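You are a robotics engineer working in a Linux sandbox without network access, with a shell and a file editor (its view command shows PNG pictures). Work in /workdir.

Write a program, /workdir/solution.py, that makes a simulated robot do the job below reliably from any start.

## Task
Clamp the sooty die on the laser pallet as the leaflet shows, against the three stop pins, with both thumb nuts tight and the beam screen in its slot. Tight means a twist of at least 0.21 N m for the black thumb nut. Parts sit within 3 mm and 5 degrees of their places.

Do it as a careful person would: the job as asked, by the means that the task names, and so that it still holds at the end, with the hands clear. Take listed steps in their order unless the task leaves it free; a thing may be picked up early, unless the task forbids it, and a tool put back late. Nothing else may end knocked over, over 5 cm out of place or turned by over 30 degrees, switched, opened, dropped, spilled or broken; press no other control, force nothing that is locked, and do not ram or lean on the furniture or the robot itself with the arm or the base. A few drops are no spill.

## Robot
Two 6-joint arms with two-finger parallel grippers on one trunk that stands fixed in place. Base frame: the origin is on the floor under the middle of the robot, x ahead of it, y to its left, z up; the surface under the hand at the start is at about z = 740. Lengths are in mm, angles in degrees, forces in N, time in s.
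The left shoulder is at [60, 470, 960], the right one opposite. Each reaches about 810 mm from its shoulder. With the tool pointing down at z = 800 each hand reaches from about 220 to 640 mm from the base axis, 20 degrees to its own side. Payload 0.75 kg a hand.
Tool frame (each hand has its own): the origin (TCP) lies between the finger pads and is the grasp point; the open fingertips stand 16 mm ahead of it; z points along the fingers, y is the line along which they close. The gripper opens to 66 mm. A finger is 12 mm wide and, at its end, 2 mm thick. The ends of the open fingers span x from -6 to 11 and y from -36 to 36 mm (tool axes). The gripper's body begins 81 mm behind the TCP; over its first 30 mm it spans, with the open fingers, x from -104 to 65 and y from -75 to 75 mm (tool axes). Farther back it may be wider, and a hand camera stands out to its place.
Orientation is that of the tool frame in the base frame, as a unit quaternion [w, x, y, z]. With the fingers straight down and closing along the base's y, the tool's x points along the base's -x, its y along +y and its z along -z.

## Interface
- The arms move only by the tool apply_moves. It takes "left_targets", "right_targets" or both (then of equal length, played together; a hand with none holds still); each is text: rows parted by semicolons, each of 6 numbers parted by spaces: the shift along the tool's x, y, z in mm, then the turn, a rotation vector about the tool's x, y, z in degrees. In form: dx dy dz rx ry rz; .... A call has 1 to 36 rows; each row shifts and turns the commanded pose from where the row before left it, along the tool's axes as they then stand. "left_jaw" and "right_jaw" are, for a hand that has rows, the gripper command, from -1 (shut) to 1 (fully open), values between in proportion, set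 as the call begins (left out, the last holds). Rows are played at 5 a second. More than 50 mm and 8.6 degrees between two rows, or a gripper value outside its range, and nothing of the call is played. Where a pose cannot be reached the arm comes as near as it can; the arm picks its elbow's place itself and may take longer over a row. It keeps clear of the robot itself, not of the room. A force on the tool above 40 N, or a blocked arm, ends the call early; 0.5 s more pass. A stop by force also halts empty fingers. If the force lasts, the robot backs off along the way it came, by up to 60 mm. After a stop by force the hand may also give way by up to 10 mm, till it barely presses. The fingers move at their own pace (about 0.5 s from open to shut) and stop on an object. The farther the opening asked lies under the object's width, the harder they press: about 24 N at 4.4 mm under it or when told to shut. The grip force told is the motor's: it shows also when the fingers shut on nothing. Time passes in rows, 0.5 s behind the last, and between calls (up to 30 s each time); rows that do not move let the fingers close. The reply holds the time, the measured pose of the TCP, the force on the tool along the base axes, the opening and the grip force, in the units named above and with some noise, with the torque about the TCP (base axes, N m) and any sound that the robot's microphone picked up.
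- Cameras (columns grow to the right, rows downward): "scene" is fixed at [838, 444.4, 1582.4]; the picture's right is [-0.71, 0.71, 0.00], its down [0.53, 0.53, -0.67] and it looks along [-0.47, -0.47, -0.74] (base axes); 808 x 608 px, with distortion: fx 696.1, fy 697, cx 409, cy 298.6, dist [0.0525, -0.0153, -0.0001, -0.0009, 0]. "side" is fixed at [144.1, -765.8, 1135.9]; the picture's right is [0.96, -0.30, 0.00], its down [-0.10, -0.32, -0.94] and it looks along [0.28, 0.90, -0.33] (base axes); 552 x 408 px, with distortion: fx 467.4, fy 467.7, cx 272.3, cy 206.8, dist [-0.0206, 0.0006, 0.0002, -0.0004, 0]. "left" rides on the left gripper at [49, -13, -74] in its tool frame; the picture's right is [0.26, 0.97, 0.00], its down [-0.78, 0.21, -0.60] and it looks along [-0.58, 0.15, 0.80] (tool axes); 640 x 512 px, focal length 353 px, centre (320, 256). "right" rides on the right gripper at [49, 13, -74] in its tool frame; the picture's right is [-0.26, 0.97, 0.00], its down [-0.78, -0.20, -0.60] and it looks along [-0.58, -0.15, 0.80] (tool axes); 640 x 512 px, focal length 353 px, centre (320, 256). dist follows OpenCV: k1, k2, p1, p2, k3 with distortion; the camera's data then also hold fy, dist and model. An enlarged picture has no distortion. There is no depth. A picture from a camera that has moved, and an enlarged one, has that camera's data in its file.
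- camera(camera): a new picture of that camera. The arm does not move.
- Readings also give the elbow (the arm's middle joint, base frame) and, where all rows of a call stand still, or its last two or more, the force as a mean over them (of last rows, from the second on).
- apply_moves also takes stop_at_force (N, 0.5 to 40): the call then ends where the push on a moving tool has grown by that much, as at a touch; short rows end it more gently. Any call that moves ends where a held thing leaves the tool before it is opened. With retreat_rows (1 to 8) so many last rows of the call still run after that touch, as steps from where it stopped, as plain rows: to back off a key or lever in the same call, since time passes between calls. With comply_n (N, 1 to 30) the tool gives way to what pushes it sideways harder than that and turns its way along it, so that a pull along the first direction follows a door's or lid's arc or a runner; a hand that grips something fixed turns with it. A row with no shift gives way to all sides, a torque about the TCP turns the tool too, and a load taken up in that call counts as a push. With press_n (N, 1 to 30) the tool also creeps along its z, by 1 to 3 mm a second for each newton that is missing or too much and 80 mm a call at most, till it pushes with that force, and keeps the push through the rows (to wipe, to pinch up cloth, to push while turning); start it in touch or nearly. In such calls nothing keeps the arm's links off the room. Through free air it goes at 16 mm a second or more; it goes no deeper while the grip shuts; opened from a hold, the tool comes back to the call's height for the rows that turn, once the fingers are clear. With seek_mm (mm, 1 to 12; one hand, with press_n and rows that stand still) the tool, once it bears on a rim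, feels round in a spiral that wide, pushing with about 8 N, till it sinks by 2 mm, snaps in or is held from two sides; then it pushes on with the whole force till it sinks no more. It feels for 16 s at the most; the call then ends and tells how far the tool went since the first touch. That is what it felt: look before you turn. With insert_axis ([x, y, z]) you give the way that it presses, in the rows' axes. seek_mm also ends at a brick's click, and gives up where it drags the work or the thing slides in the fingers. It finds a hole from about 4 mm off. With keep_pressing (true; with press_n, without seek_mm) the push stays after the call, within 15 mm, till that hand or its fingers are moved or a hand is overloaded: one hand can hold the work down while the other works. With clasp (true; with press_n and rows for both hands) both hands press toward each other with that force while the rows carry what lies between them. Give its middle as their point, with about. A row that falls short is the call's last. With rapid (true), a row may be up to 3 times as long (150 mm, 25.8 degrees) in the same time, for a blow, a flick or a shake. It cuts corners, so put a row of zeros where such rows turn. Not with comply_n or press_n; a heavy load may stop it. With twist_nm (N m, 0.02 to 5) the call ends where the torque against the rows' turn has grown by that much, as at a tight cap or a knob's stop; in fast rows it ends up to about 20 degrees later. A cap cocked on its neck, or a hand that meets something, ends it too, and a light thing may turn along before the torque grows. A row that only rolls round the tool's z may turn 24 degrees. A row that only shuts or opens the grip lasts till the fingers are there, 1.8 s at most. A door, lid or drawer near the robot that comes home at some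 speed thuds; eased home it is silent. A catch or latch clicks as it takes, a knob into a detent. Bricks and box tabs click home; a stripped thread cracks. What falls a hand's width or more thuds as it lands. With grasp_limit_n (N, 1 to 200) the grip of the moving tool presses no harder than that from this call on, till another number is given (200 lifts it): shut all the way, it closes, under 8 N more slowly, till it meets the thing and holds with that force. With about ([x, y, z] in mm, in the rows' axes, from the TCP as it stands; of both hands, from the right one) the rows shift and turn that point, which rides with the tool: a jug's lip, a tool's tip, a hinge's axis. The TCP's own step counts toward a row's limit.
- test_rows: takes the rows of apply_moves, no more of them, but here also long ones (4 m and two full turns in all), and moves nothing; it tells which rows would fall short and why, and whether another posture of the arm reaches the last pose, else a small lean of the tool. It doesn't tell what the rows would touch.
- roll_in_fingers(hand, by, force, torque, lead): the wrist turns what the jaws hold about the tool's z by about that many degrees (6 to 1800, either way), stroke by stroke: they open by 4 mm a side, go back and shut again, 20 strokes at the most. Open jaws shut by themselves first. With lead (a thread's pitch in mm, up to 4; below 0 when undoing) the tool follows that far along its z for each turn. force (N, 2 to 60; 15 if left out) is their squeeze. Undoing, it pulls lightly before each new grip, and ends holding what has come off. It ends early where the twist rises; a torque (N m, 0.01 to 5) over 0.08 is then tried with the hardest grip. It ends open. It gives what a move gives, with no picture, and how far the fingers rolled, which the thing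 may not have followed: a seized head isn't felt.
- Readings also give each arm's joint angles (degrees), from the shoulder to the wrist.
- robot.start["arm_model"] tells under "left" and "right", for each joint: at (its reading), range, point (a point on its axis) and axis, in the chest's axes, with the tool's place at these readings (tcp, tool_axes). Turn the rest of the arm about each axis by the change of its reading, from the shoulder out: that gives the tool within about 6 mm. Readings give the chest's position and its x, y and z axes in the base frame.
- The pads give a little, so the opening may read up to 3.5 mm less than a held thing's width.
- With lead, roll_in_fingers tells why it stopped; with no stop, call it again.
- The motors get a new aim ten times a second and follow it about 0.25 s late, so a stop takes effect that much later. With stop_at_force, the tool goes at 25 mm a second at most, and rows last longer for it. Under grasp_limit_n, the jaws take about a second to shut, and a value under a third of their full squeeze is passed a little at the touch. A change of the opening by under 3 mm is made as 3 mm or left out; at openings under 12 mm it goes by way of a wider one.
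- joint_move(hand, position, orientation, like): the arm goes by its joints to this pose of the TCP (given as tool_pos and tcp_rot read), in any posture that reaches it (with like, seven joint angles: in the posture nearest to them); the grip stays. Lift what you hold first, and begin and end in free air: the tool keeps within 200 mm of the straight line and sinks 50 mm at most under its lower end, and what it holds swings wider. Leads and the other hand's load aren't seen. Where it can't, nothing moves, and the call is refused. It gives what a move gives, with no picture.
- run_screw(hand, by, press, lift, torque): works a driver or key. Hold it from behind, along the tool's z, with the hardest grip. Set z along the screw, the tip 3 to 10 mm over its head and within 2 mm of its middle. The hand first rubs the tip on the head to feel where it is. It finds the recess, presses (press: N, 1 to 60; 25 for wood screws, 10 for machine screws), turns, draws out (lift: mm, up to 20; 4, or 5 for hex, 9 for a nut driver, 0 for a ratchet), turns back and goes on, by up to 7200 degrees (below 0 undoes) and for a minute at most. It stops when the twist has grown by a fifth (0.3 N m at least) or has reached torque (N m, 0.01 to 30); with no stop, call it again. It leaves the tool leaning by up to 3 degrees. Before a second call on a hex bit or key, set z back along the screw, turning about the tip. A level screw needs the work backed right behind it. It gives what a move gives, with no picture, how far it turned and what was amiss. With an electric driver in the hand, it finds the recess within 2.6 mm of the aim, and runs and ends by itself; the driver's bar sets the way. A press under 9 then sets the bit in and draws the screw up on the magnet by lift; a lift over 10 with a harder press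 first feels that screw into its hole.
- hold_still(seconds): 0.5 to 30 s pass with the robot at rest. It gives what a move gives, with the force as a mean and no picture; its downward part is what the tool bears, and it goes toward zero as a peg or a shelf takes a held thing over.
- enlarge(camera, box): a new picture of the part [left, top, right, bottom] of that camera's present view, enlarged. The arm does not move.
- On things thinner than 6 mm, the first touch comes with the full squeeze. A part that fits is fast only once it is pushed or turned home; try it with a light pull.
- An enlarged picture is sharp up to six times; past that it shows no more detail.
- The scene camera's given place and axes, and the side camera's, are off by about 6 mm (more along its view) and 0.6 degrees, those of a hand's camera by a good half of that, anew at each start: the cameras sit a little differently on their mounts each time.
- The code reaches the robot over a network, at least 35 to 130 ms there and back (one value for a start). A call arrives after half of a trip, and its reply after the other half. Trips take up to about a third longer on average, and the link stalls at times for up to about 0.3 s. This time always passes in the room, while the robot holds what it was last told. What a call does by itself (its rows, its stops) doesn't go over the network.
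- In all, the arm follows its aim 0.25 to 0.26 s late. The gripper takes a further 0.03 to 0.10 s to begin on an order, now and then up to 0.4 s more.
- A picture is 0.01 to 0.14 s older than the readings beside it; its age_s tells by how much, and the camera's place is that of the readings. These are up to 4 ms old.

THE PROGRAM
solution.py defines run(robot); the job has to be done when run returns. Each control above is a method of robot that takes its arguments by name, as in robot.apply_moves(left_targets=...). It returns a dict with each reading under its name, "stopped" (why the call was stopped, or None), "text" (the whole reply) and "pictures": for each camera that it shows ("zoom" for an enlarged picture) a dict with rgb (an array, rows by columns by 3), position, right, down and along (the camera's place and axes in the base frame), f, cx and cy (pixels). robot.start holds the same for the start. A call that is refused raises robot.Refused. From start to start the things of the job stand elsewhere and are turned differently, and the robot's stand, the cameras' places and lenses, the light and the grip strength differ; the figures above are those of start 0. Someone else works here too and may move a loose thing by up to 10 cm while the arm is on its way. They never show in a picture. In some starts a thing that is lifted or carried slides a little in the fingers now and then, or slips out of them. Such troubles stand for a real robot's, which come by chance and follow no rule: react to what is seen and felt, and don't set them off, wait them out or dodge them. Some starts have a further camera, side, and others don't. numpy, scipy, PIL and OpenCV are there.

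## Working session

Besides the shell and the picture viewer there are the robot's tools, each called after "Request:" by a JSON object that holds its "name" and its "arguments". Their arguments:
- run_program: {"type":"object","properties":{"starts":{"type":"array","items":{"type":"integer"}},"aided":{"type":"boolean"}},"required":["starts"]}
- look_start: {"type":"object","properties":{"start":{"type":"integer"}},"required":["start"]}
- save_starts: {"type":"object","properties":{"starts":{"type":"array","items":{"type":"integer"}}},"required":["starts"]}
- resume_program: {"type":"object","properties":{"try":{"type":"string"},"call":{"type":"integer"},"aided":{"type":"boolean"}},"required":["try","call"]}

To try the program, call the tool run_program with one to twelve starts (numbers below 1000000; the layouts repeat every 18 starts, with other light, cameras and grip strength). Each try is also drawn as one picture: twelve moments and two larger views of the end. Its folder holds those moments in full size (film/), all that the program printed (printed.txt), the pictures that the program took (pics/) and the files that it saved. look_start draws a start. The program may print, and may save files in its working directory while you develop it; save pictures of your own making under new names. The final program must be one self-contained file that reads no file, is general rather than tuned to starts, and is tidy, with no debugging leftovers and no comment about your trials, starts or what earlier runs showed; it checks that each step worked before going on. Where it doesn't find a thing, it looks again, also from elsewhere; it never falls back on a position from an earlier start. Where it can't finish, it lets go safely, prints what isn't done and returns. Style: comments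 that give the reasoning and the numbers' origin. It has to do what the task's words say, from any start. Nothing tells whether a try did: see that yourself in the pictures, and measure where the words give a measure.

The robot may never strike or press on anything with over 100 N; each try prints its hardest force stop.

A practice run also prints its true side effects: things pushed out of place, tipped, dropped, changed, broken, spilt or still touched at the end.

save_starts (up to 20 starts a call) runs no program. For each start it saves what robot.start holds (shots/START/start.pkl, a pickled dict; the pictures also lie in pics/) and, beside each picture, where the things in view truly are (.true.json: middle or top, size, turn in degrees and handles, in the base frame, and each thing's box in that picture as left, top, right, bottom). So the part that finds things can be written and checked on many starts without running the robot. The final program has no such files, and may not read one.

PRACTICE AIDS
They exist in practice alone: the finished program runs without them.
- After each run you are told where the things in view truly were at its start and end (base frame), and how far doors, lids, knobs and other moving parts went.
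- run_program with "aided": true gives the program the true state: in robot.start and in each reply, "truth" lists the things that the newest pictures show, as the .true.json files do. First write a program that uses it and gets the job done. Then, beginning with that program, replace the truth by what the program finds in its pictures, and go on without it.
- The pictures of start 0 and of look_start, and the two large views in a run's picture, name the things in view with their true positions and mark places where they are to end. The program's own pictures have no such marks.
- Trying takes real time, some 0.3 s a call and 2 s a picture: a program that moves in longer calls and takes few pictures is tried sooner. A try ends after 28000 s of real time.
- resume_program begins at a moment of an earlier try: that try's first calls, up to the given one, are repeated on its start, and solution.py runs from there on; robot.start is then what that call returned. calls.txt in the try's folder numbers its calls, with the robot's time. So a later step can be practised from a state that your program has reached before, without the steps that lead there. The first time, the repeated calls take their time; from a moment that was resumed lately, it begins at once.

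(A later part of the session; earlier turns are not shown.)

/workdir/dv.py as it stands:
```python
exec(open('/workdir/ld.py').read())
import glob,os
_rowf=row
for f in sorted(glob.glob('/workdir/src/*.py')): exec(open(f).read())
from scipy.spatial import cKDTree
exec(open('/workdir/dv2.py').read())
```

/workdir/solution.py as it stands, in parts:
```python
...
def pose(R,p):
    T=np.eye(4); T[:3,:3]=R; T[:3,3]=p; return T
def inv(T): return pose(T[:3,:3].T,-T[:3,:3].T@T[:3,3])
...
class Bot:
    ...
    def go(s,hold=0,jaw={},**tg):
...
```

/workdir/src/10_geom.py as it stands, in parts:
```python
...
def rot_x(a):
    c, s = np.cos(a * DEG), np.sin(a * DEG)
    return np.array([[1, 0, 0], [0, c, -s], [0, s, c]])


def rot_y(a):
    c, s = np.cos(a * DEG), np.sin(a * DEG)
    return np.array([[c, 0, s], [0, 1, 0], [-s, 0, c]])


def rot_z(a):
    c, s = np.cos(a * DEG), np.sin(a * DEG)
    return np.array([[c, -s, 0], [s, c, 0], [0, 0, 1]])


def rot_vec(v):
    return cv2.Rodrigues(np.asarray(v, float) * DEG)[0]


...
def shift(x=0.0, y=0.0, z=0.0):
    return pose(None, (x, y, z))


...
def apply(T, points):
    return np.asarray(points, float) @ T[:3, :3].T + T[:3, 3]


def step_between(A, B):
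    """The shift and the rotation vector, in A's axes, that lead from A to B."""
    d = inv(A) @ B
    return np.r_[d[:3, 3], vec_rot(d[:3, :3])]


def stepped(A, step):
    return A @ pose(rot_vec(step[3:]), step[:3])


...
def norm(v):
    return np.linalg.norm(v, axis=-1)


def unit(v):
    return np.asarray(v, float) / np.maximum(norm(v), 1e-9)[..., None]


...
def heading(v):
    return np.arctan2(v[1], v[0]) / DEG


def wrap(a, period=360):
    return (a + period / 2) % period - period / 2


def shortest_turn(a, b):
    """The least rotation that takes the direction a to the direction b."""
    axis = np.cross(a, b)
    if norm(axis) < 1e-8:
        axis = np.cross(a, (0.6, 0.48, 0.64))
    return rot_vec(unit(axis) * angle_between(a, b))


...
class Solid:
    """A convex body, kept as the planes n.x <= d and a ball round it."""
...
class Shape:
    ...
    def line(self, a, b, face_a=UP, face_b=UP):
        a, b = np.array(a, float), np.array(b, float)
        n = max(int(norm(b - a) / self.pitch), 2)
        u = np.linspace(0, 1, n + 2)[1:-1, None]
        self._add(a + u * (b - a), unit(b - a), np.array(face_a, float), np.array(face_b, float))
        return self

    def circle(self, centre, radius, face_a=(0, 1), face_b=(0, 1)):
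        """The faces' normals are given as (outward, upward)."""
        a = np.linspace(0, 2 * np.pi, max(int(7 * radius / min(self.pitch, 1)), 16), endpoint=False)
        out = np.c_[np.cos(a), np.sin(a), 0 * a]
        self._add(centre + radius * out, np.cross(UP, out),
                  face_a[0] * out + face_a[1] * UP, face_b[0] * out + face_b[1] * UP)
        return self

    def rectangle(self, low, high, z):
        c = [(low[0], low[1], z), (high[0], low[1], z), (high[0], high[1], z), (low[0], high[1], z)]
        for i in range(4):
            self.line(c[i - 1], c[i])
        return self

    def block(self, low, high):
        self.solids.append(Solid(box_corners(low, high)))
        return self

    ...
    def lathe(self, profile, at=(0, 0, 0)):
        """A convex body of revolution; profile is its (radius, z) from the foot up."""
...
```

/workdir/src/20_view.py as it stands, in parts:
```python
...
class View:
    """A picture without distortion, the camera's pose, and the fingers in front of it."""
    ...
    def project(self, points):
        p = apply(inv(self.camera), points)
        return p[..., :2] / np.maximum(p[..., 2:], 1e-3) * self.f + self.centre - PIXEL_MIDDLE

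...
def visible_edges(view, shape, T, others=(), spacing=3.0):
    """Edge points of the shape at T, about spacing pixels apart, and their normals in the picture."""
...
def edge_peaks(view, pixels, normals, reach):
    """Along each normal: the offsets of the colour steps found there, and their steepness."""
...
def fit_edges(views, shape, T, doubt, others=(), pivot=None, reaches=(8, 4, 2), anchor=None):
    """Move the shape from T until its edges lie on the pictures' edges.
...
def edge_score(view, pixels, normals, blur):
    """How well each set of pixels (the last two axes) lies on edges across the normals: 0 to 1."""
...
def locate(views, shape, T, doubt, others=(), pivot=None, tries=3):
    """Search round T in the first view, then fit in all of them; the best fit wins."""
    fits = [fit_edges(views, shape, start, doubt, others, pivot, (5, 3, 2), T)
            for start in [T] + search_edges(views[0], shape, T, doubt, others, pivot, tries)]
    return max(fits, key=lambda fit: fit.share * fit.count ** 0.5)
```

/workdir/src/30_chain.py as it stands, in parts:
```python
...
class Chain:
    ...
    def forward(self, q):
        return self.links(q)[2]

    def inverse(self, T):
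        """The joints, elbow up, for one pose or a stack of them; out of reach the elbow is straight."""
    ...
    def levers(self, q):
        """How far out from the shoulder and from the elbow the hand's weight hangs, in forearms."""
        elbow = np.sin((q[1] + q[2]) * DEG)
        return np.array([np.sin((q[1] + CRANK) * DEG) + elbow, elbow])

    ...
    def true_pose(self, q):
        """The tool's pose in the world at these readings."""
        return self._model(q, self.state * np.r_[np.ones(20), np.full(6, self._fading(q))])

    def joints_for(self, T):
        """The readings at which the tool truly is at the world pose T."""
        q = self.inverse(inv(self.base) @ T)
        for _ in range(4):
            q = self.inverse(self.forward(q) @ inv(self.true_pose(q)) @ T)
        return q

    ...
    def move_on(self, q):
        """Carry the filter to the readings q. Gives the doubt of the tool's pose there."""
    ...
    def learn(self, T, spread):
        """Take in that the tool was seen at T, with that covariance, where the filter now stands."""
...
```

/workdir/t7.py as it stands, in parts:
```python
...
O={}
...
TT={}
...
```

View /workdir/pics/m.png

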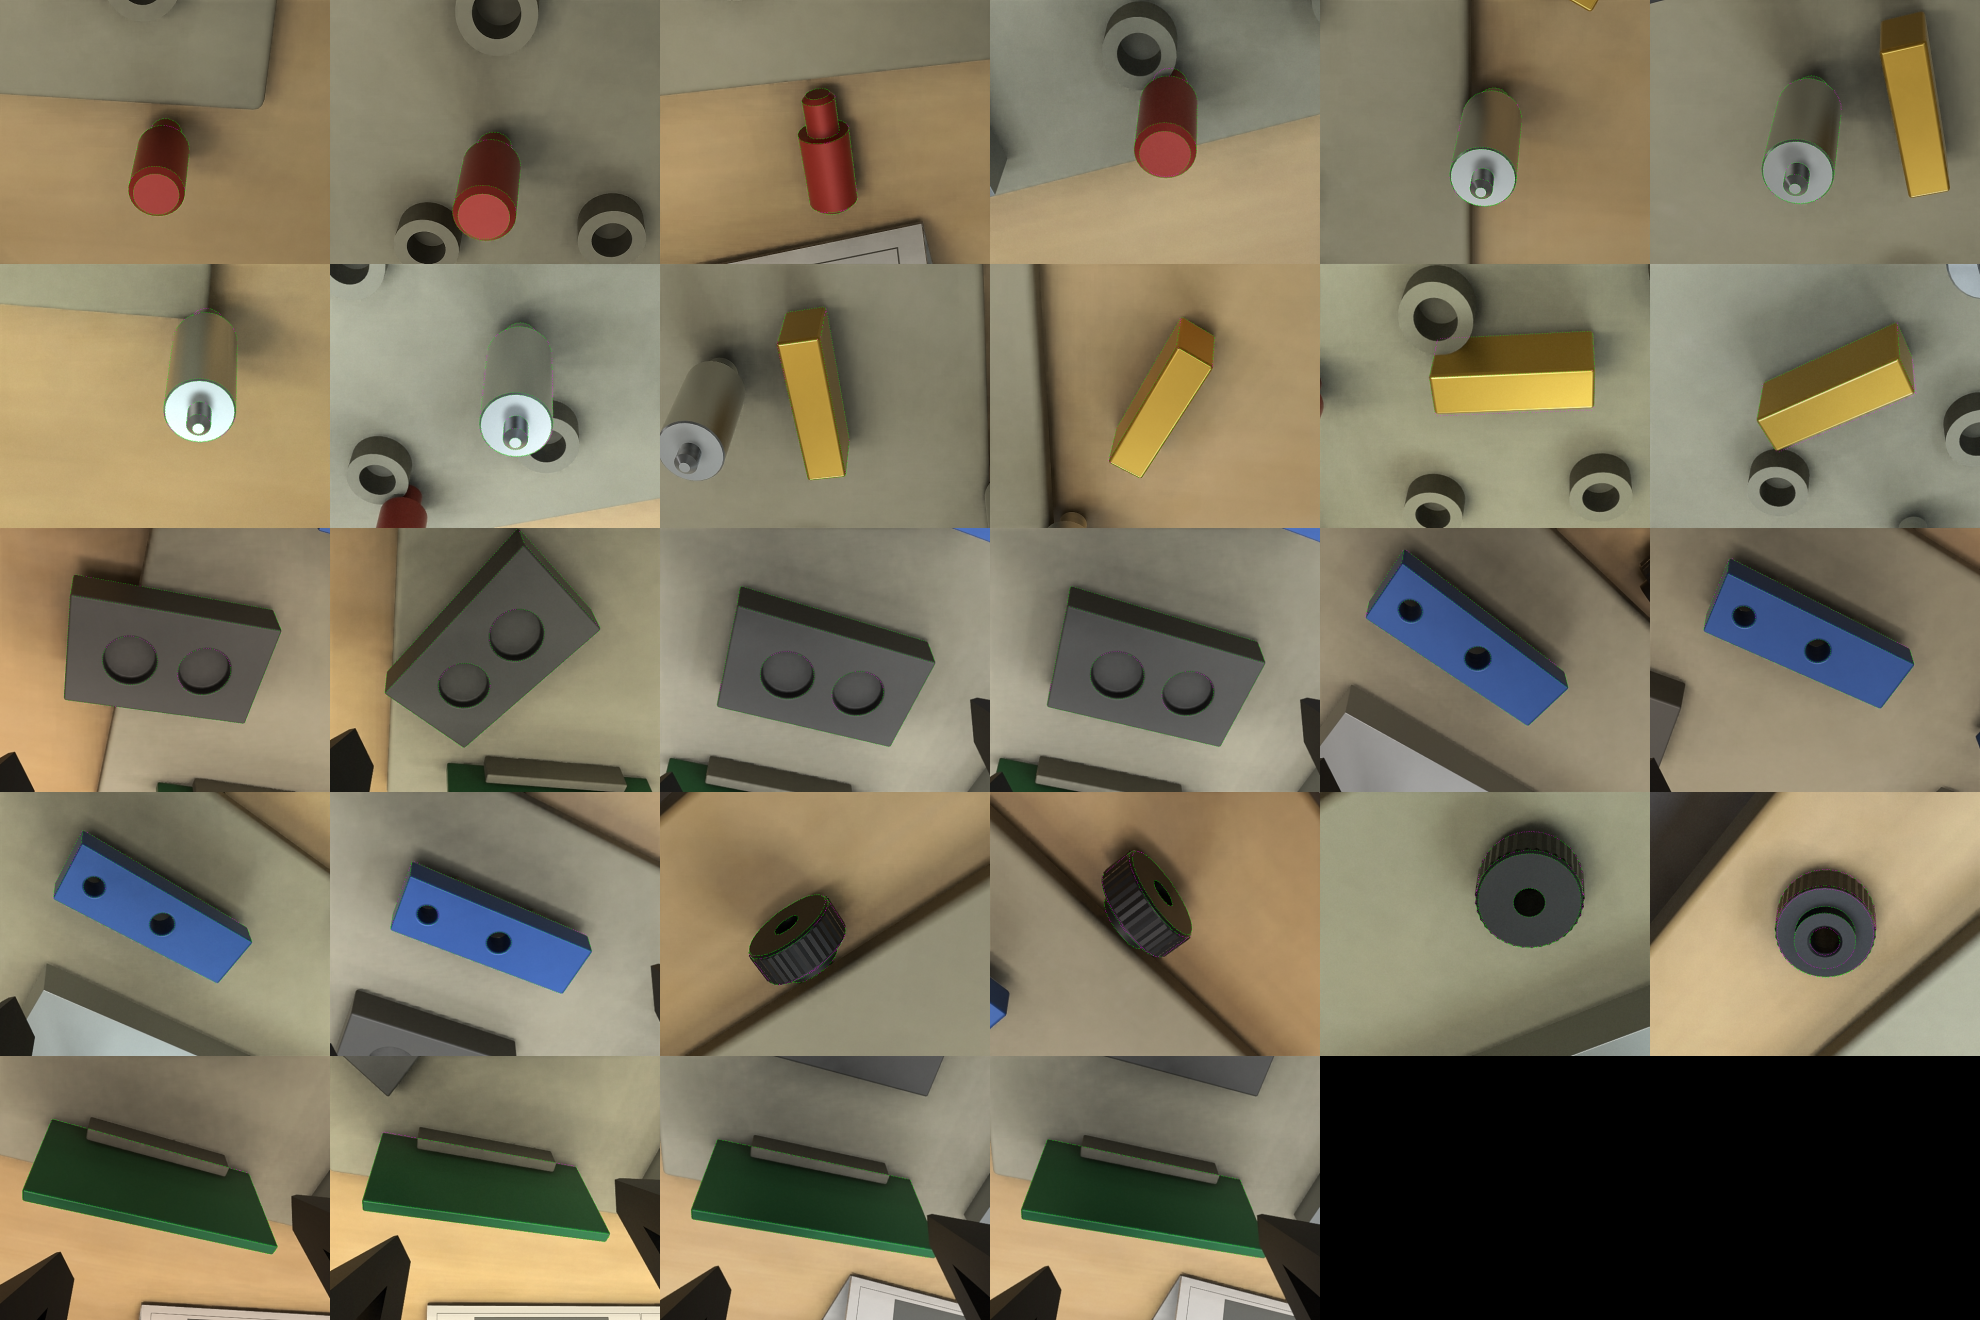

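```bash
cd /workdir; cat >> t7.py <<'E'
best=[]
for x in np.arange(10,24,.25):
  for y in np.arange(0.5,4,.25):
    sc=0
    for key,obs in O.items():
        for v,w,tag in obs:
            if tag=='fingerzoom' and w<55:
              for g in (1,-1):
                a=np.array([7.5,g*(w/2-.13),16]); b=np.array([x,g*(w/2+y),-4]); P=apply(TT[key],a+np.linspace(.2,1.3,40)[:,None]*(b-a)); px=v.project(P); t=unit(px[-1]-px[0]); n=np.tile([t[1],-t[0]],(40,1))
                sc+=edge_score(v,px,n,1.5)
    best.append((sc,x,y))
print(sorted(best)[-8:])
E
python t7.py | tail -1
```

```text
[(np.float64(13.174530669248416), np.float64(14.25), np.float64(3.5)), (np.float64(13.354839627191557), np.float64(14.0), np.float64(3.75)), (np.float64(13.404796472718559), np.float64(15.0), np.float64(1.0)), (np.float64(13.405243118074896), np.float64(14.75), np.float64(1.0)), (np.float64(13.797131828527569), np.float64(15.5), np.float64(0.75)), (np.float64(13.886868986528388), np.float64(14.75), np.float64(0.75)), (np.float64(13.91046730549227), np.float64(15.25), np.float64(0.75)), (np.float64(14.040546819636907), np.float64(15.0), np.float64(0.75))]
```

```bash
cd /workdir; cat > src/25_kit.py <<'E'
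# ---------------------------------------------------------------------------
# The kit. The world's origin is the middle of the pallet's top; x points away
# from the robot, y to its left. Sizes are measured in the hand cameras' pictures.
# ---------------------------------------------------------------------------

BOARD_TOP, TABLE_TOP = -20.0, -32.0
STUDS = [np.array([0.0, y, 63.4]) for y in (70, -70)]      # their tips
RINGS = [(38, 173), (38, 229), (38, 285), (-28, 191), (-28, 257)]


def fixture_shape():
    """The pallet and the board under it."""
    shape = Shape(1.5).box((-62.5, -120, BOARD_TOP), (62.5, 120, 0))
    for hole in ((32.3, 24), (32.3, -24), (0, 50.3), (0, 100), (0, -100)):
        shape.circle(np.r_[hole, 0], 5.2)
    for y in (24, -24):
        shape.rectangle((-22.45, y - 6.55), (22.45, y + 6.55), 0)
    shape.rectangle((48.8, -60.4), (55.2, 60.4), 0)
    for stud in STUDS:
        shape.lathe([(4, 0), (4, stud[2] - 1), (3, stud[2])], stud * (1, 1, 0))
    shape.rectangle((-159, -319.5), (74.5, 319.5), BOARD_TOP - 0.5)
    shape.block((-159, -319.5, TABLE_TOP), (74.5, 319.5, BOARD_TOP - 0.5))
    for ring in RINGS:
        shape.lathe([(9.95, BOARD_TOP), (9.95, -10)], np.r_[ring, 0]).circle(np.r_[ring, -10], 5.75)
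    for x in (38.4, 51.6):      # the rails that hold the beam screen
        shape.box((x, -268.4, BOARD_TOP), (x + 6, -188.4, -4.6))
    return shape


def finger_shape(side):
    """One finger in the tool's frame, with the gripper shut: a wedge and the knuckle behind it."""
    sections = [(16, -1, 8.9, -0.1, 1.9), (-14, -11.4, 19.3, 2.8, 15), (-40, -21, 33, 5, 28), (-72, -21, 28, 7, 29)]
    shape = Shape()
    for pair in zip(sections, sections[1:]):
        shape.solids.append(Solid([(x, side * y, z) for z, x0, x1, y0, y1 in pair
                                   for x in (x0, x1) for y in (y0, y1)]))
    return shape


def fingertip_outline(opening):
    """The three edges of each fingertip that the hand's camera sees against the background."""
    shape, facing = Shape(0.7), unit((1, 0, -1))
    for side in (1, -1):
        for a, b in [((-1, -0.13, 16), (8.9, -0.13, 16)), ((-1, -0.13, 16), (-7.95, 1.8, -4)),
                     ((8.9, 1.9, 16), (12.9, 10.6, -4))]:
            shape.line(*[(x, side * (opening / 2 + y), z) for x, y, z in (a, b)], facing, facing)
    return shape


FIXTURE = fixture_shape()
FINGERS = {side: finger_shape(side) for side in (1, -1)}


class Kind:
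    """A kind of part. Its frame lies in its middle, z up as it is fitted, x along its length."""

    def __init__(self, name, shape, half, turns=None):
        self.name, self.shape, self.half = name, shape, np.array(half, float)
        self.round = turns is None
        # The turns that leave it looking the same.
        self.turns = [rot_z(a) for a in range(0, 360, 10)] if self.round else turns
        self.corners = np.vstack([solid.corners for solid in shape.solids])


def turned_shape(height, *profiles):
    shape = Shape(0.5)
    for profile in profiles:
        shape.lathe(profile, (0, 0, -height / 2))
    return shape


def box_shape(half, rounding, holes=()):
    shape = Shape(0.8).box(-np.array(half), half, rounding)
    for x, radius, face in holes:
        shape.circle(np.array([x, 0, face * half[2]]), radius, (0, face), (0, face))
    return shape


SHANK = [(3.6, 0), (5, 1.4), (5, 12)]
HALF_TURNS = [np.eye(3), rot_z(180), rot_x(180), rot_y(180)]
STUD_HOLE = -2.3        # where along a strap; the hole for the post's peg is 30 farther

PIN = Kind("stop pin", turned_shape(38, SHANK, [(8, 12), (8, 36.5), (6.5, 38)]), (8, 8, 19))
POST = Kind("heel post", turned_shape(53, SHANK, [(9, 12), (9, 45.6), (8.6, 46)], [(3, 46), (3, 51.4), (1.4, 53)]),
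            (9, 9, 26.5))
NUT = Kind("thumb nut", turned_shape(15, [(8.65, 0), (8.65, 3.9)], [(13.7, 3.9), (14.3, 4.5), (14.3, 14.4), (13.7, 15)])
           .circle(7.5 * UP, 4.2).circle(-7.5 * UP, 4.2, (0, -1), (0, -1)), (14.3, 14.3, 7.5))
BAR = Kind("rest bar", box_shape((22, 6, 10.5), 0.4), (22, 6, 10.5), HALF_TURNS)
DIE = Kind("die", box_shape((42, 24, 9), 0.6, [(16, 11.45, 1), (-16, 11.45, 1)]), (42, 24, 9), HALF_TURNS[:2])
STRAP = Kind("strap clamp", box_shape((39, 12, 6), 0.4, [(STUD_HOLE + dx, r, face) for face in (1, -1)
                                                        for dx, r in ((0, 5), (30, 4.1))]),
             (39, 12, 6), HALF_TURNS[::2])
SCREEN = Kind("beam screen", box_shape((60, 3, 35), 1.1), (60, 3, 35), HALF_TURNS)
E
cat > src/40_arm.py <<'E'
# ---------------------------------------------------------------------------
# Moving an arm whose joints are soft and stick, and looking with its camera.
# ---------------------------------------------------------------------------

CAMERA_MOUNTS = {"left": pose(rot_vec((-31.06, -24.0, 72.35)), (49, -13, -74)),
                 "right": pose(rot_vec((-25.72, -33.28, 100.83)), (49, 13, -74))}
PICTURE = np.array([640, 512])
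FULL_OPENING = 66.0


class Trouble(Exception):
    """A step went wrong in a way that a fresh look and another try may mend."""


def between(A, B, share):
    return stepped(A, step_between(A, B) * share)


class Arm(Chain):
    # A joint slides once its aim leads it by this much (degrees), and gravity pulls the
    # shoulder and the elbow down by SAG for each forearm's length of lever. Both are
    # first guesses from free moves; the leads are learnt anew as the arm works.
    FRICTION = np.array([0.12, 1.0, 0.4, 0.12, 0.25, 0.2])
    SAG = np.array([0.55, 0.1])

    def __init__(self, robot, side):
        super().__init__(1 if side == "right" else -1)
        self.robot, self.side = robot, side
        self.mount = CAMERA_MOUNTS[side]
        self.leads = np.array([-self.FRICTION, self.FRICTION])
        self._read(robot.start)
        self.aim = self.q.copy()        # the joints of the commanded pose
        self.goal = self.q.copy()       # the joints at which the arm was last meant to be

    def _read(self, reply):
        self.reply = reply
        w, x, y, z = reply[self.side + "_tcp_rot"]
        self.q = self.inverse(pose(Rotation.from_quat((x, y, z, w)).as_matrix(), reply[self.side + "_tool_pos"]))
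        self.opening = reply[self.side + "_gripper_width"]
        self.force = np.array(reply.get(self.side + "_mean force", reply[self.side + "_wrist_force"]))

    @property
    def tool(self):
        return self.true_pose(self.q)

    def aim_for(self, q, way):
        """The aim that takes the joints to q when they move the given ways (-1 to 1; 0 holds them)."""
        lead = self.leads.mean(0) + way * (self.leads[1] - self.leads[0]) / 2
        lead[1:3] -= self.SAG * self.levers(q)
        aim = q + lead
        aim[2] = max(aim[2], CRANK + 6)
        return aim

    def play(self, aims, opening=None, **options):
        """Command these joint aims, a row each (more where a row would be too long)."""
        rows = []
        for aim in aims:
            step = step_between(self.forward(self.aim), self.forward(aim))
            count = int(max(norm(step[:3]) / 44, norm(step[3:]) / 8, np.abs(aim - self.aim).max() / 12)) + 1
            poses = [self.forward(q) for q in np.linspace(self.aim, aim, count + 1)]
            rows += [step_between(a, b) for a, b in zip(poses, poses[1:])]
            self.aim = aim
        if opening is not None:
            options[self.side + "_jaw"] = float(np.clip(2 * opening / FULL_OPENING - 1, -1, 1))
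        for first in range(0, len(rows), 36):
            text = ";".join(" ".join(f"{v:.4f}" for v in row) for row in rows[first:first + 36])
            self._read(self.robot.apply_moves(**{self.side + "_targets": text}, **options))
            if self.reply["stopped"]:
                self.goal = self.q.copy()
                self.aim = self.aim_for(self.q, 0)
                raise Trouble(f"the {self.side} arm was stopped: {self.reply['stopped']}")

    def follow(self, path, rest=True, learn=True, opening=None):
        """Take the joints along path, a row for each point, each joint led the way it has to go."""
        aims, before, way = [], self.q, np.zeros(6)
        for q in path:
            # A change under 0.04 degrees is lost in the readings' rounding.
            way = np.clip((q - before) / 0.12, -1, 1) * (np.abs(q - before) > 0.04)
            aims.append(self.aim_for(q, way))
            before = q
        start, self.goal = self.q, path[-1]
        if rest:
            # Left leading, shoulder and elbow would creep on by up to 0.4 mm a second.
            aims += [aims[-1]] * 2 + [self.aim_for(self.goal, way * (1, 0, 0, 1, 1, 1))]
        self.play(aims, opening)
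        if learn:
            miss = np.clip(self.goal - self.q, -0.5, 0.5)
            for j in np.flatnonzero(np.abs(way) > 0.7):
                self.leads[int(way[j] > 0), j] += 0.4 * miss[j]

    def glide(self, poses, pace=30.0, **options):
        """Go in straight lines through these world poses, by pace mm a row at most."""
        path, here = [], self.true_pose(self.goal)
        for there in poses:
            step = step_between(here, there)
            count = int(max(norm(step[:3]) / pace, norm(step[3:]) / 7)) + 1
            for share in np.linspace(0, 1, count + 1)[1:]:
                T = between(here, there, share)
                T[:3, 3] = here[:3, 3] + share * (there[:3, 3] - here[:3, 3])
                path.append(self.joints_for(T))
            here = there
        self.follow(path, **options)

    def settle(self, T, point, across, height=1.5, turn=0.8, tries=8):
        """Bring the tool to T, till that point of its frame is within so many mm of its place."""
        for _ in range(tries):
            miss = apply(self.tool, point) - apply(T, point)
            angle = norm(step_between(T, self.tool)[3:])
            note("settle", self.side, miss, angle, self.joints_for(T) - self.q)
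            if norm(miss[:2]) < across and abs(miss[2]) < height and angle < turn:
                return True
            self.follow([self.joints_for(T)])
        return False

    def grip(self, opening):
        self.play([self.aim] * 2, opening)

    def look(self, at=None, size=None):
        """A picture from the hand's camera; enlarged on a ball of that size round a world point."""
        if at is None:
            picture = self.robot.camera(camera=self.side)["pictures"][self.side]
        else:
            p = apply(inv(self.tool @ self.mount), at)
            span = np.clip(353 * size / p[2], PICTURE[1] / 6, PICTURE[1]) * PICTURE / PICTURE[1]
            corner = np.clip(353 * p[:2] / p[2] + PICTURE / 2 - span / 2, 0, PICTURE - span)
            box = [int(v) for v in (*corner, *(corner + span))]
            picture = self.robot.enlarge(camera=self.side, box=box)["pictures"]["zoom"]
        view = View(picture)
        # The picture's own pose is given more finely than the tool's reading, and is newer.
        view.q = self.q = self.inverse(view.stated @ inv(CAMERA_MOUNTS[self.side]))
        view.camera = self.tool @ self.mount
        view.fingers = [(shape, inv(self.mount) @ shift(y=side * self.opening / 2)) for side, shape in FINGERS.items()]
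        return view

    def calibrate(self, view, others=(), zoomed=None):
        """Correct the arm's model by where the picture shows pallet and board. Tells if it did."""
        doubt = self.move_on(view.q)
        T = self.true_pose(view.q)
        view.camera = T @ self.mount
        fit = fit_edges([view], FIXTURE, np.eye(4), (3, 3, 3, 1, 1, 1), others, T, (6, 3, 2))
        if doubt.max() > 2 or fit.share < 0.6:
            fit = locate([view], FIXTURE, np.eye(4), np.clip(doubt, [2] * 3 + [0.5] * 3, [10] * 3 + [3] * 3), others, T)
        good = fit.share > 0.55 and fit.count > 60
        note("calibrate", self.side, fit.share, fit.count, step_between(T, inv(fit.pose) @ T))
        if good:
            self.learn(inv(fit.pose) @ T, fit.spread)
            view.camera = self.true_pose(view.q) @ self.mount
        return good

    def find_fingers(self):
        """The camera sits up to 10 mm off its stated place; the fingertips in its picture show where."""
        self.grip(36)
        view = self.look(apply(self.tool, (0, 0, 8)), 70)
        view.camera, view.fingers = CAMERA_MOUNTS[self.side], []
        fit = locate([view], fingertip_outline(self.opening), np.eye(4), (4, 4, 5, 0.3, 0.3, 0.3), pivot=view.camera)
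        note("fingers", self.side, fit.share, fit.count, fit.pose[:3, 3])
        if fit.share > 0.8:
            self.mount = inv(fit.pose) @ view.camera
        return fit.share > 0.8
E
cat > src/01_note.py <<'E'
import time as _time
np.set_printoptions(precision=2, suppress=True, linewidth=200)
_T0 = _time.time()
def note(*a):
    print('%6.0f' % (_time.time() - _T0), *[('%.2f' % x if isinstance(x, (float, np.floating)) else x) for x in a], flush=True)
def snap(name, view, items, others=()):
    im = view.rgb[:, :, ::-1].copy()
    for sh, T in items:
        pts, n = visible_edges(view, sh, T, others)
        if len(pts):
            px = view.project(pts); o, _ = edge_peaks(view, px, n, 3)
            for u, g in zip(px, np.abs(o).min(1) < 1):
                cv2.circle(im, tuple(np.rint(u).astype(int).tolist()), 1, (0, 255, 0) if g else (255, 0, 255), -1)
    snap.n = getattr(snap, 'n', 0) + 1
    cv2.imwrite('s%03d_%s.jpg' % (snap.n, name.replace(' ', '_')), im); note('snap', snap.n, name)
E
cat > exp/e4.py <<'E'
def down(yaw=0,tilt=0,az=0): return rot_z(az)@rot_y(-tilt)@rot_z(-az)@rot_z(yaw)@rot_y(180)
def setup(robot):
    tr=robot.start['truth']; P=np.array([t for t in tr if t['name']=='laser pallet'][0]['centre']); P[2]=772
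    arms={h:Arm(robot,h) for h in('left','right')}
    for a in arms.values(): a.base=shift(*-P)
    for a in arms.values():
        T=pose(down(0),[300,-a.sign*400,1000]); q=a.inverse(T); a.follow(list(np.linspace(a.q,q,10)[1:]))
        qq=Rotation.from_matrix(T[:3,:3]).as_quat()
        r=robot.joint_move(hand=a.side,position=[float(x) for x in T[:3,3]],orientation=[float(x) for x in qq[[3,0,1,2]]]); a._read(r); note('joint_move',q-a.q,'was',a.aim-q); a.aim=q; a.goal=q
    return arms,P,tr
def swing(a,T):
    q=a.joints_for(T); n=int(np.abs(q-a.goal).max()/7)+2
    a.follow(list(np.linspace(a.goal,q,n+1)[1:]))
def calib(a):
    az=heading(-a.base[:3,3]-a.shoulder)
    for k,(yaw,tilt,z) in enumerate([(0,10,170),(-70,20,140),(70,5,150),(0,30,130)]):
        R=down(az+yaw,tilt,az); ray=R@a.mount[:3,:3]@[0,-.38,1]; swing(a,pose(R,ray/ray[2]*(z+70)-R@a.mount[:3,3]))
        if k==0: a.find_fingers(); a.grip(66)
        a.calibrate(a.look())
def measure(a,kind,T,doubt,tag,others=()):
    v=a.look(); a.calibrate(v,[(kind.shape,T)]); z=a.look(T[:3,3],3.2*kind.half.max())
    f=locate([z,v],kind.shape,T,doubt,others); note('measure',tag,f.share,f.count,step_between(T,f.pose),np.sqrt(np.diag(f.spread))); snap(tag,z,[(kind.shape,f.pose)]); snap(tag,v,[(kind.shape,f.pose),(FIXTURE,np.eye(4))],[(kind.shape,f.pose)]*0); return f.pose
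def in_hand(a,kind,H,tag):
    z=a.look((a.tool@H)[:3,3],3.2*kind.half.max()); T=a.tool
    f=locate([z],kind.shape,T@H,(2,2,2,3,3,3)); H2=inv(T)@f.pose; note('in hand',tag,f.share,f.count,step_between(H,H2),'pos',H2[:3,3],np.sqrt(np.diag(f.spread)),'w',a.opening); snap(tag,z,[(kind.shape,f.pose)]); return H2
def state(a,tag): note(tag,'tool',a.tool[:3,3],'goal',a.true_pose(a.goal)[:3,3],'F',a.force,'w',a.opening)
def pick(a,kind,T,G,w):
    """G(T): tool pose"""
    a.grip(w+20); swing(a,shift(z=110)@G(T)); a.glide([shift(z=55)@G(T)])
    T=measure(a,kind,T,(2,2,1,1,1,2),'before')
    a.glide([shift(z=30)@G(T)]); a.settle(shift(z=30)@G(T),(0,0,10),1.0)
    a.glide([G(T)],pace=6); a.settle(G(T),(0,0,10),0.7)
    T=measure(a,kind,T,(1,1,1,1,1,2),'at'); a.settle(G(T),(0,0,10),0.7)
    state(a,'pre'); a.grip(0); state(a,'shut'); a.grip(0); state(a,'shut'); H=in_hand(a,kind,inv(a.tool)@T,'shut')
    a.glide([shift(z=30)@G(T)],pace=8,rest=False); a.glide([shift(z=110)@G(T)]); state(a,'up')
    return in_hand(a,kind,H,'lifted')
def place(a,kind,H,S,depth,off=(0,0)):
    swing(a,shift(z=100)@S@inv(H)); a.glide([shift(z=depth+8)@S@inv(H)],pace=15)
    foot=apply(H,(0,0,-kind.half[2]))
    v=a.look(); a.calibrate(v,[(kind.shape,a.tool@H)]); snap('hover',v,[(FIXTURE,np.eye(4))],[(kind.shape,a.tool@H)]); H=in_hand(a,kind,H,'hover')
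    if kind.round:
        T=a.tool@H; S=pose(shortest_turn(T[:3,2],UP)@T[:3,:3],S[:3,3])
    G=shift(*off)@S@inv(H)
    a.settle(shift(z=depth+3)@G,foot,0.4,1.0,0.5,12)
    for z in np.arange(depth+1,-9,-2.):
        a.follow([a.joints_for(shift(z=z)@G)],rest=False,learn=False); note('down',z,apply(a.tool,foot)-apply(S,(0,0,-kind.half[2])),a.force)
    H=in_hand(a,kind,H,'pressed'); note('seat',step_between(S,a.tool@H))
    a.follow([a.q],learn=False); state(a,'relaxed'); a.grip(a.opening+10); state(a,'open')
    a.glide([shift(z=45)@a.tool],pace=8); T=measure(a,kind,S,(1,1,2,2,2,2),'placed')
    a.glide([shift(z=60)@a.tool])
def run(robot):
    arms,P,tr=setup(robot); a=arms['left']; calib(a)
    def things(n): return [pose(rot_z(t['yaw']),np.array(t['centre'])-P) for t in tr if t['name']==n and t['tilt']==0]
    for T,hole,tilt,depth,off in zip(things('stop pin'),[(32.3,24),(32.3,-24),(0,50.3)],(15,25,5),(0,6,10),((0,0),(.8,.8),(0,0))):
        yaw=-90 if hole[0]==0 else -50
        azp=heading(T[:3,3]+P-a.shoulder)
        G=lambda T:pose(down(azp,tilt,azp),T[:3,3]+[0,0,9])@shift(-3,0,-depth)
        H=pick(a,PIN,T,G,16)
        S=pose(down(yaw,tilt,yaw))@H; S=pose(shortest_turn(S[:3,2],UP)@S[:3,:3],(*hole,7))
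        place(a,PIN,H,S,12,off)
    for T,y,depth in zip(things('rest bar'),(-24,24),(8,12)):
        T=T@pose(rot_z(90)); azp=heading(T[:3,3]+P-a.shoulder)
        if abs(wrap(heading(T[:3,0])-azp))>90: T=T@pose(rot_z(180))
        G=lambda T:T@pose(down(0,20,0),(-6,0,4))@shift(-3,0,-depth)
        H=pick(a,BAR,T,G,12); place(a,BAR,H,shift(0,y,5.5),5)
    note('leads',a.leads)
E
cat > mk.sh <<'E'
#!/bin/bash
cat src/*.py $1 > solution.py
E
chmod +x mk.sh; ./mk.sh exp/e4.py; python -c "exec(open('solution.py').read())"
```

```text
(no output)
```

Request:
{"name": "run_program", "arguments": {"starts": [0,3], "aided": true}}

```text
start 0: the program ran to its end; ended at 331 s after 258 calls; force stops 0; side effects: none; picture: runs/008_start0/film.png
truly, at the start (base frame, mm): stop pin middle [491.0, 292.0, 771.0], turned -36.0 degrees; stop pin middle [424.0, 274.0, 771.0], turned -54.0 degrees; stop pin middle [462.0, 203.0, 771.0], turned -90.0 degrees; sooty die middle [399.0, -154.0, 761.0], turned 73.0 degrees; rest bar middle [454.0, 337.0, 762.0], turned -117.0 degrees; heel post middle [427.0, 237.0, 779.0], turned -55.0 degrees; strap clamp middle [310.0, -65.0, 766.0], turned -90.0 degrees; rest bar middle [355.0, 389.0, 750.0], turned 165.0 degrees; heel post middle [390.0, 359.0, 767.0], turned 8.0 degrees; strap clamp middle [310.0, -198.0, 766.0], turned -90.0 degrees; beam screen middle [472.0, -198.0, 787.0], turned -90.0 degrees; black thumb nut middle [274.0, 183.0, 759.0], turned -128.0 degrees; black thumb nut middle [325.0, 90.0, 759.0], turned -14.0 degrees; laser pallet middle [424.0, 30.0, 794.0], turned -90.0 degrees; cream kit board middle [382.0, 30.0, 754.0], turned -90.0 degrees
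truly, at the end (base frame, mm): stop pin middle [457.0, 53.0, 779.0], turned -63.0 degrees; stop pin middle [457.0, 6.0, 779.0], turned -78.0 degrees; stop pin middle [425.0, 81.0, 779.0], turned -149.0 degrees; sooty die middle [399.0, -154.0, 761.0], turned 73.0 degrees; rest bar middle [424.0, 6.0, 777.0], turned -90.0 degrees; heel post middle [427.0, 237.0, 779.0], turned -55.0 degrees; strap clamp middle [310.0, -65.0, 766.0], turned -90.0 degrees; rest bar middle [425.0, 54.0, 777.0], turned -89.0 degrees; heel post middle [390.0, 359.0, 767.0], turned 8.0 degrees; strap clamp middle [310.0, -198.0, 766.0], turned -90.0 degrees; beam screen middle [472.0, -198.0, 787.0], turned -90.0 degrees; black thumb nut middle [274.0, 183.0, 759.0], turned -128.0 degrees; black thumb nut middle [325.0, 90.0, 759.0], turned -14.0 degrees; laser pallet middle [424.0, 30.0, 794.0], turned -90.0 degrees; cream kit board middle [382.0, 30.0, 754.0], turned -90.0 degrees; pallet leaflet middle [700.0, -54.0, 873.0], turned -75.0 degrees
snap 47 at
   483 snap 48 at
   483 settle left [-0.27 -0.85 -0.41] 0.82 [-0.67  0.05  0.08  1.16  0.28 -1.62]
   485 settle left [0.32 0.18 0.78] 0.06 [ 0.    0.11  0.09  0.23 -0.18 -0.26]
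   485 pre tool [-66.95 365.82  -4.22] goal [-67.28 365.65  -5.  ] F [-1.  -0.1 -1. ] w 32.30
   487 shut tool [-66.85 365.94  -4.21] goal [-67.28 365.65  -5.  ] F [ 0.15  0.54 -0.24] w 11.30
   489 shut tool [-66.75 365.95  -4.12] goal [-67.28 365.65  -5.  ] F [-0.03  0.16 -0.01] w 11.30
   491 in hand shut 0.89 119 [-0.    0.48  0.39 -0.32  0.09  0.07] pos [-1.54  0.1  18.42] [0.16 0.06 0.16 0.23 0.16 0.14] w 11.30
   491 snap 49 shut
   495 up tool [-67.91 365.9  107.29] goal [-67.28 365.65 105.  ] F [-0.6 -0.7 -1.2] w 11.30
   497 in hand lifted 0.94 126 [ 0.02 -0.03  0.02  0.26 -0.02 -0.17] pos [-1.57  0.06 18.4 ] [0.15 0.05 0.15 0.22 0.16 0.13] w 11.30
   497 snap 50 lifted
   510 calibrate left 0.66 121 [ 0.34  0.38  0.35 -0.18 -0.06 -0.11]
   510 snap 51 hover
   511 in hand hover 0.83 115 [-0.14 -0.18 -0.05  0.23 -0.03 -0.46] pos [-1.42 -0.12 18.4 ] [0.16 0.06 0.17 0.25 0.17 0.14] w 11.30
   511 snap 52 hover
   511 settle left [0.13 1.07 5.11] 0.58 [-0.06  0.47  0.18  0.14 -0.93  0.47]
   514 settle left [-1.    0.7  -0.63] 0.22 [-0.01  0.04 -0.18 -0.12 -0.03 -0.08]
   515 settle left [-0.32 -0.   -0.06] 0.33 [ 0.06  0.05 -0.06 -0.27  0.07 -0.02]
   516 down 6.00 [ 0.1  -0.73  6.97] [ 0.3 -0.8  2. ]
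   517 down 4.00 [ 0.62 -0.    4.37] [-0.9  1.1  2.6]
   518 down 2.00 [ 0.62 -0.    4.27] [ 0.5 -0.2  3.7]
   520 down 0.00 [-0.25 -0.82  0.75] [ 0.  -0.4  3.2]
   521 down -2.00 [-0.15 -0.83  0.25] [ 0.6 -1.5  4.8]
   522 down -4.00 [ 0.05 -0.6   0.14] [-1.3 -0.3  7.9]
   524 down -6.00 [ 0.51 -0.8   0.16] [-1.1  2.   7.6]
   525 down -8.00 [ 0.87 -1.07 -0.04] [-4.2  4.4 10.7]
   527 in hand pressed 0.69 93 [ 0.94  0.62 -0.59  0.21  0.84  0.73] pos [-2.1   0.49 19.27] [0.38 0.08 0.28 0.34 0.26 0.18] w 11.30
   527 snap 53 pressed
   527 seat [ 2.12  0.11 -1.1   0.28  0.59  0.4 ]
   531 relaxed tool [-7.11 22.93 22.4 ] goal [-6.5  23.66 21.76] F [-2.57  2.3   1.33] w 11.30
   533 open tool [-6.91 22.93 22.6 ] goal [-6.5  23.66 21.76] F [-1.7   2.01  0.05] w 21.20
   537 calibrate left 0.68 324 [-0.07  0.37 -0.    0.22  0.01 -0.05]
   538 measure placed 0.64 241 [ 1.33 -0.25  1.19  0.01 -2.39  0.14] [0.16 0.05 0.36 0.17 0.21 0.1 ]
   538 snap 54 placed
   538 snap 55 placed
   540 leads [[-0.18 -1.64 -0.61 -0.06 -0.05 -0.28]
 [ 0.05  0.42  0.08  0.13  0.14 -0.04]]

start 3: the program ran to its end; ended at 378 s after 292 calls; force stops 0; side effects: none; picture: runs/008_start3/film.png
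truly, at the start (base frame, mm): stop pin middle [481.0, 463.0, 759.0], turned 59.0 degrees; stop pin middle [442.0, 348.0, 771.0], turned 109.0 degrees; stop pin middle [462.0, 253.0, 771.0], turned -90.0 degrees; sooty die middle [394.0, -148.0, 761.0], turned -90.0 degrees; rest bar middle [368.0, 456.0, 750.0], turned 142.0 degrees; heel post middle [421.0, 458.0, 767.0], turned 159.0 degrees; strap clamp middle [310.0, -15.0, 766.0], turned -90.0 degrees; rest bar middle [370.0, 337.0, 762.0], turned -13.0 degrees; heel post middle [454.0, 291.0, 779.0], turned -37.0 degrees; strap clamp middle [310.0, -148.0, 766.0], turned -90.0 degrees; beam screen middle [472.0, -148.0, 787.0], turned -90.0 degrees; black thumb nut middle [271.0, 218.0, 759.0], turned -18.0 degrees; black thumb nut middle [313.0, 136.0, 759.0], turned 113.0 degrees; laser pallet middle [424.0, 80.0, 794.0], turned -90.0 degrees; cream kit board middle [382.0, 80.0, 754.0], turned -90.0 degrees; pallet leaflet middle [694.0, -20.0, 873.0], turned -99.0 degrees
truly, at the end (base frame, mm): stop pin middle [457.0, 104.0, 779.0], turned 10.0 degrees; stop pin middle [457.0, 56.0, 779.0], turned 79.0 degrees; stop pin middle [425.0, 130.0, 779.0], turned -152.0 degrees; sooty die middle [394.0, -148.0, 761.0], turned -90.0 degrees; rest bar middle [425.0, 55.0, 777.0], turned 90.0 degrees; heel post middle [421.0, 458.0, 767.0], turned 159.0 degrees; strap clamp middle [310.0, -15.0, 766.0], turned -90.0 degrees; rest bar middle [425.0, 103.0, 777.0], turned 90.0 degrees; heel post middle [454.0, 291.0, 779.0], turned -37.0 degrees; strap clamp middle [310.0, -148.0, 766.0], turned -90.0 degrees; beam screen middle [472.0, -148.0, 787.0], turned -90.0 degrees; black thumb nut middle [271.0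, 218.0, 759.0], turned -18.0 degrees; black thumb nut middle [313.0, 136.0, 759.0], turned 113.0 degrees; laser pallet middle [425.0, 80.0, 794.0], turned -90.0 degrees; cream kit board middle [382.0, 80.0, 754.0], turned -90.0 degrees; pallet leaflet middle [694.0, -20.0, 873.0], turned -99.0 degrees
ted 0.91 115 [ 0.01 -0.01 -0.03  0.32  0.05  0.17] pos [-0.32 -0.02 18.55] [0.18 0.08 0.27 0.24 0.24 0.15] w 11.10
   574 snap 50 lifted
   588 calibrate left 0.68 55 [ 0.52  0.85  0.36 -0.1  -0.08 -0.24]
   588 snap 51 hover
   591 in hand hover 0.78 98 [-0.22  0.02  0.12 -0.5  -0.12  0.23] pos [-0.16 -0.   18.36] [0.19 0.09 0.25 0.32 0.22 0.17] w 11.10
   591 snap 52 hover
   591 settle left [-3.16  2.56 -2.38] 0.74 [ 0.04  0.05 -0.47 -0.54 -0.14  0.47]
   594 settle left [-0.83 -0.31 -4.72] 0.43 [ 0.06 -0.55  0.07 -0.38  0.35  0.05]
   597 settle left [-0.87 -0.19 -4.4 ] 0.11 [-0.14 -0.47 -0.14  0.4   0.46 -0.58]
   601 settle left [-1.07  1.64 -2.16] 0.37 [ 0.04 -0.13 -0.19 -0.07 -0.04  0.02]
   604 settle left [-0.67  1.4  -2.04] 0.30 [ 0.09 -0.06 -0.32 -0.05  0.25 -0.23]
   606 settle left [-1.37  1.32 -1.31] 0.51 [-0.13 -0.12 -0.04  0.2  -0.39 -0.39]
   609 settle left [-1.58  0.2  -1.44] 0.18 [-0.08 -0.02 -0.25 -0.09  0.15  0.  ]
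   611 settle left [-1.22  0.72 -0.94] 0.45 [-0.08 -0.13  0.1  -0.08 -0.43  0.09]
   613 settle left [-1.91  1.07 -2.17] 0.32 [-0.04 -0.05 -0.34 -0.12  0.12  0.06]
   615 settle left [ 0.33 -1.06  0.81] 0.07 [-0.05 -0.09  0.38 -0.11 -0.33  0.06]
   617 settle left [-0.89  1.57 -1.5 ] 0.24 [-0.02 -0.02 -0.31  0.22  0.06 -0.25]
   619 settle left [ 0.26 -2.37  0.62] 0.44 [-0.07 -0.06  0.24 -0.19  0.16  0.36]
   622 down 6.00 [-0.65 -0.27  0.73] [-3.5  3.6  9. ]
   624 down 4.00 [-0.9  -0.18  0.9 ] [ 8.6 -9.8 -6.4]
   626 down 2.00 [-0.25 -0.32  1.15] [ 4.2 -5.4 -4.3]
   628 down 0.00 [ 0.27 -0.17  0.58] [-7.3  8.  19.8]
   630 down -2.00 [ 0.36 -0.37  0.48] [-8.6  8.7 19. ]
   633 down -4.00 [ 0.57 -0.47  0.48] [-7.8  5.9 21.2]
   635 down -6.00 [ 0.78 -0.82  0.02] [-5.1  3.9 24.6]
   638 down -8.00 [ 1.33 -0.91 -0.47] [-11.4  11.1  24.2]
   640 in hand pressed 0.65 80 [-0.31  0.15  0.8   0.54  0.95  0.27] pos [-0.13  0.16 17.5 ] [0.3  0.08 0.25 0.31 0.29 0.18] w 11.10
   640 snap 53 pressed
   640 seat [ 1.19 -1.11 -0.06  0.76  0.57  0.17]
   644 relaxed tool [-5.59 22.67 22.24] goal [-4.97 22.57 21.82] F [-2.17  2.87  3.32] w 11.10
   645 open tool [-6.05 22.22 21.85] goal [-4.97 22.57 21.82] F [-0.02  0.38  1.78] w 21.10
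   649 calibrate left 0.70 393 [ 0.31  1.05  0.37  0.1  -0.04 -0.11]
   651 measure placed 0.75 355 [ 2.86  0.26 -2.71 -1.01 -0.69 -0.16] [0.12 0.03 0.2  0.14 0.16 0.08]
   651 snap 54 placed
   651 snap 55 placed
   654 leads [[-0.19 -2.02 -0.22 -0.12 -0.34 -0.02]
 [ 0.06  1.98  0.73  0.01 -0.16  0.15]]
```

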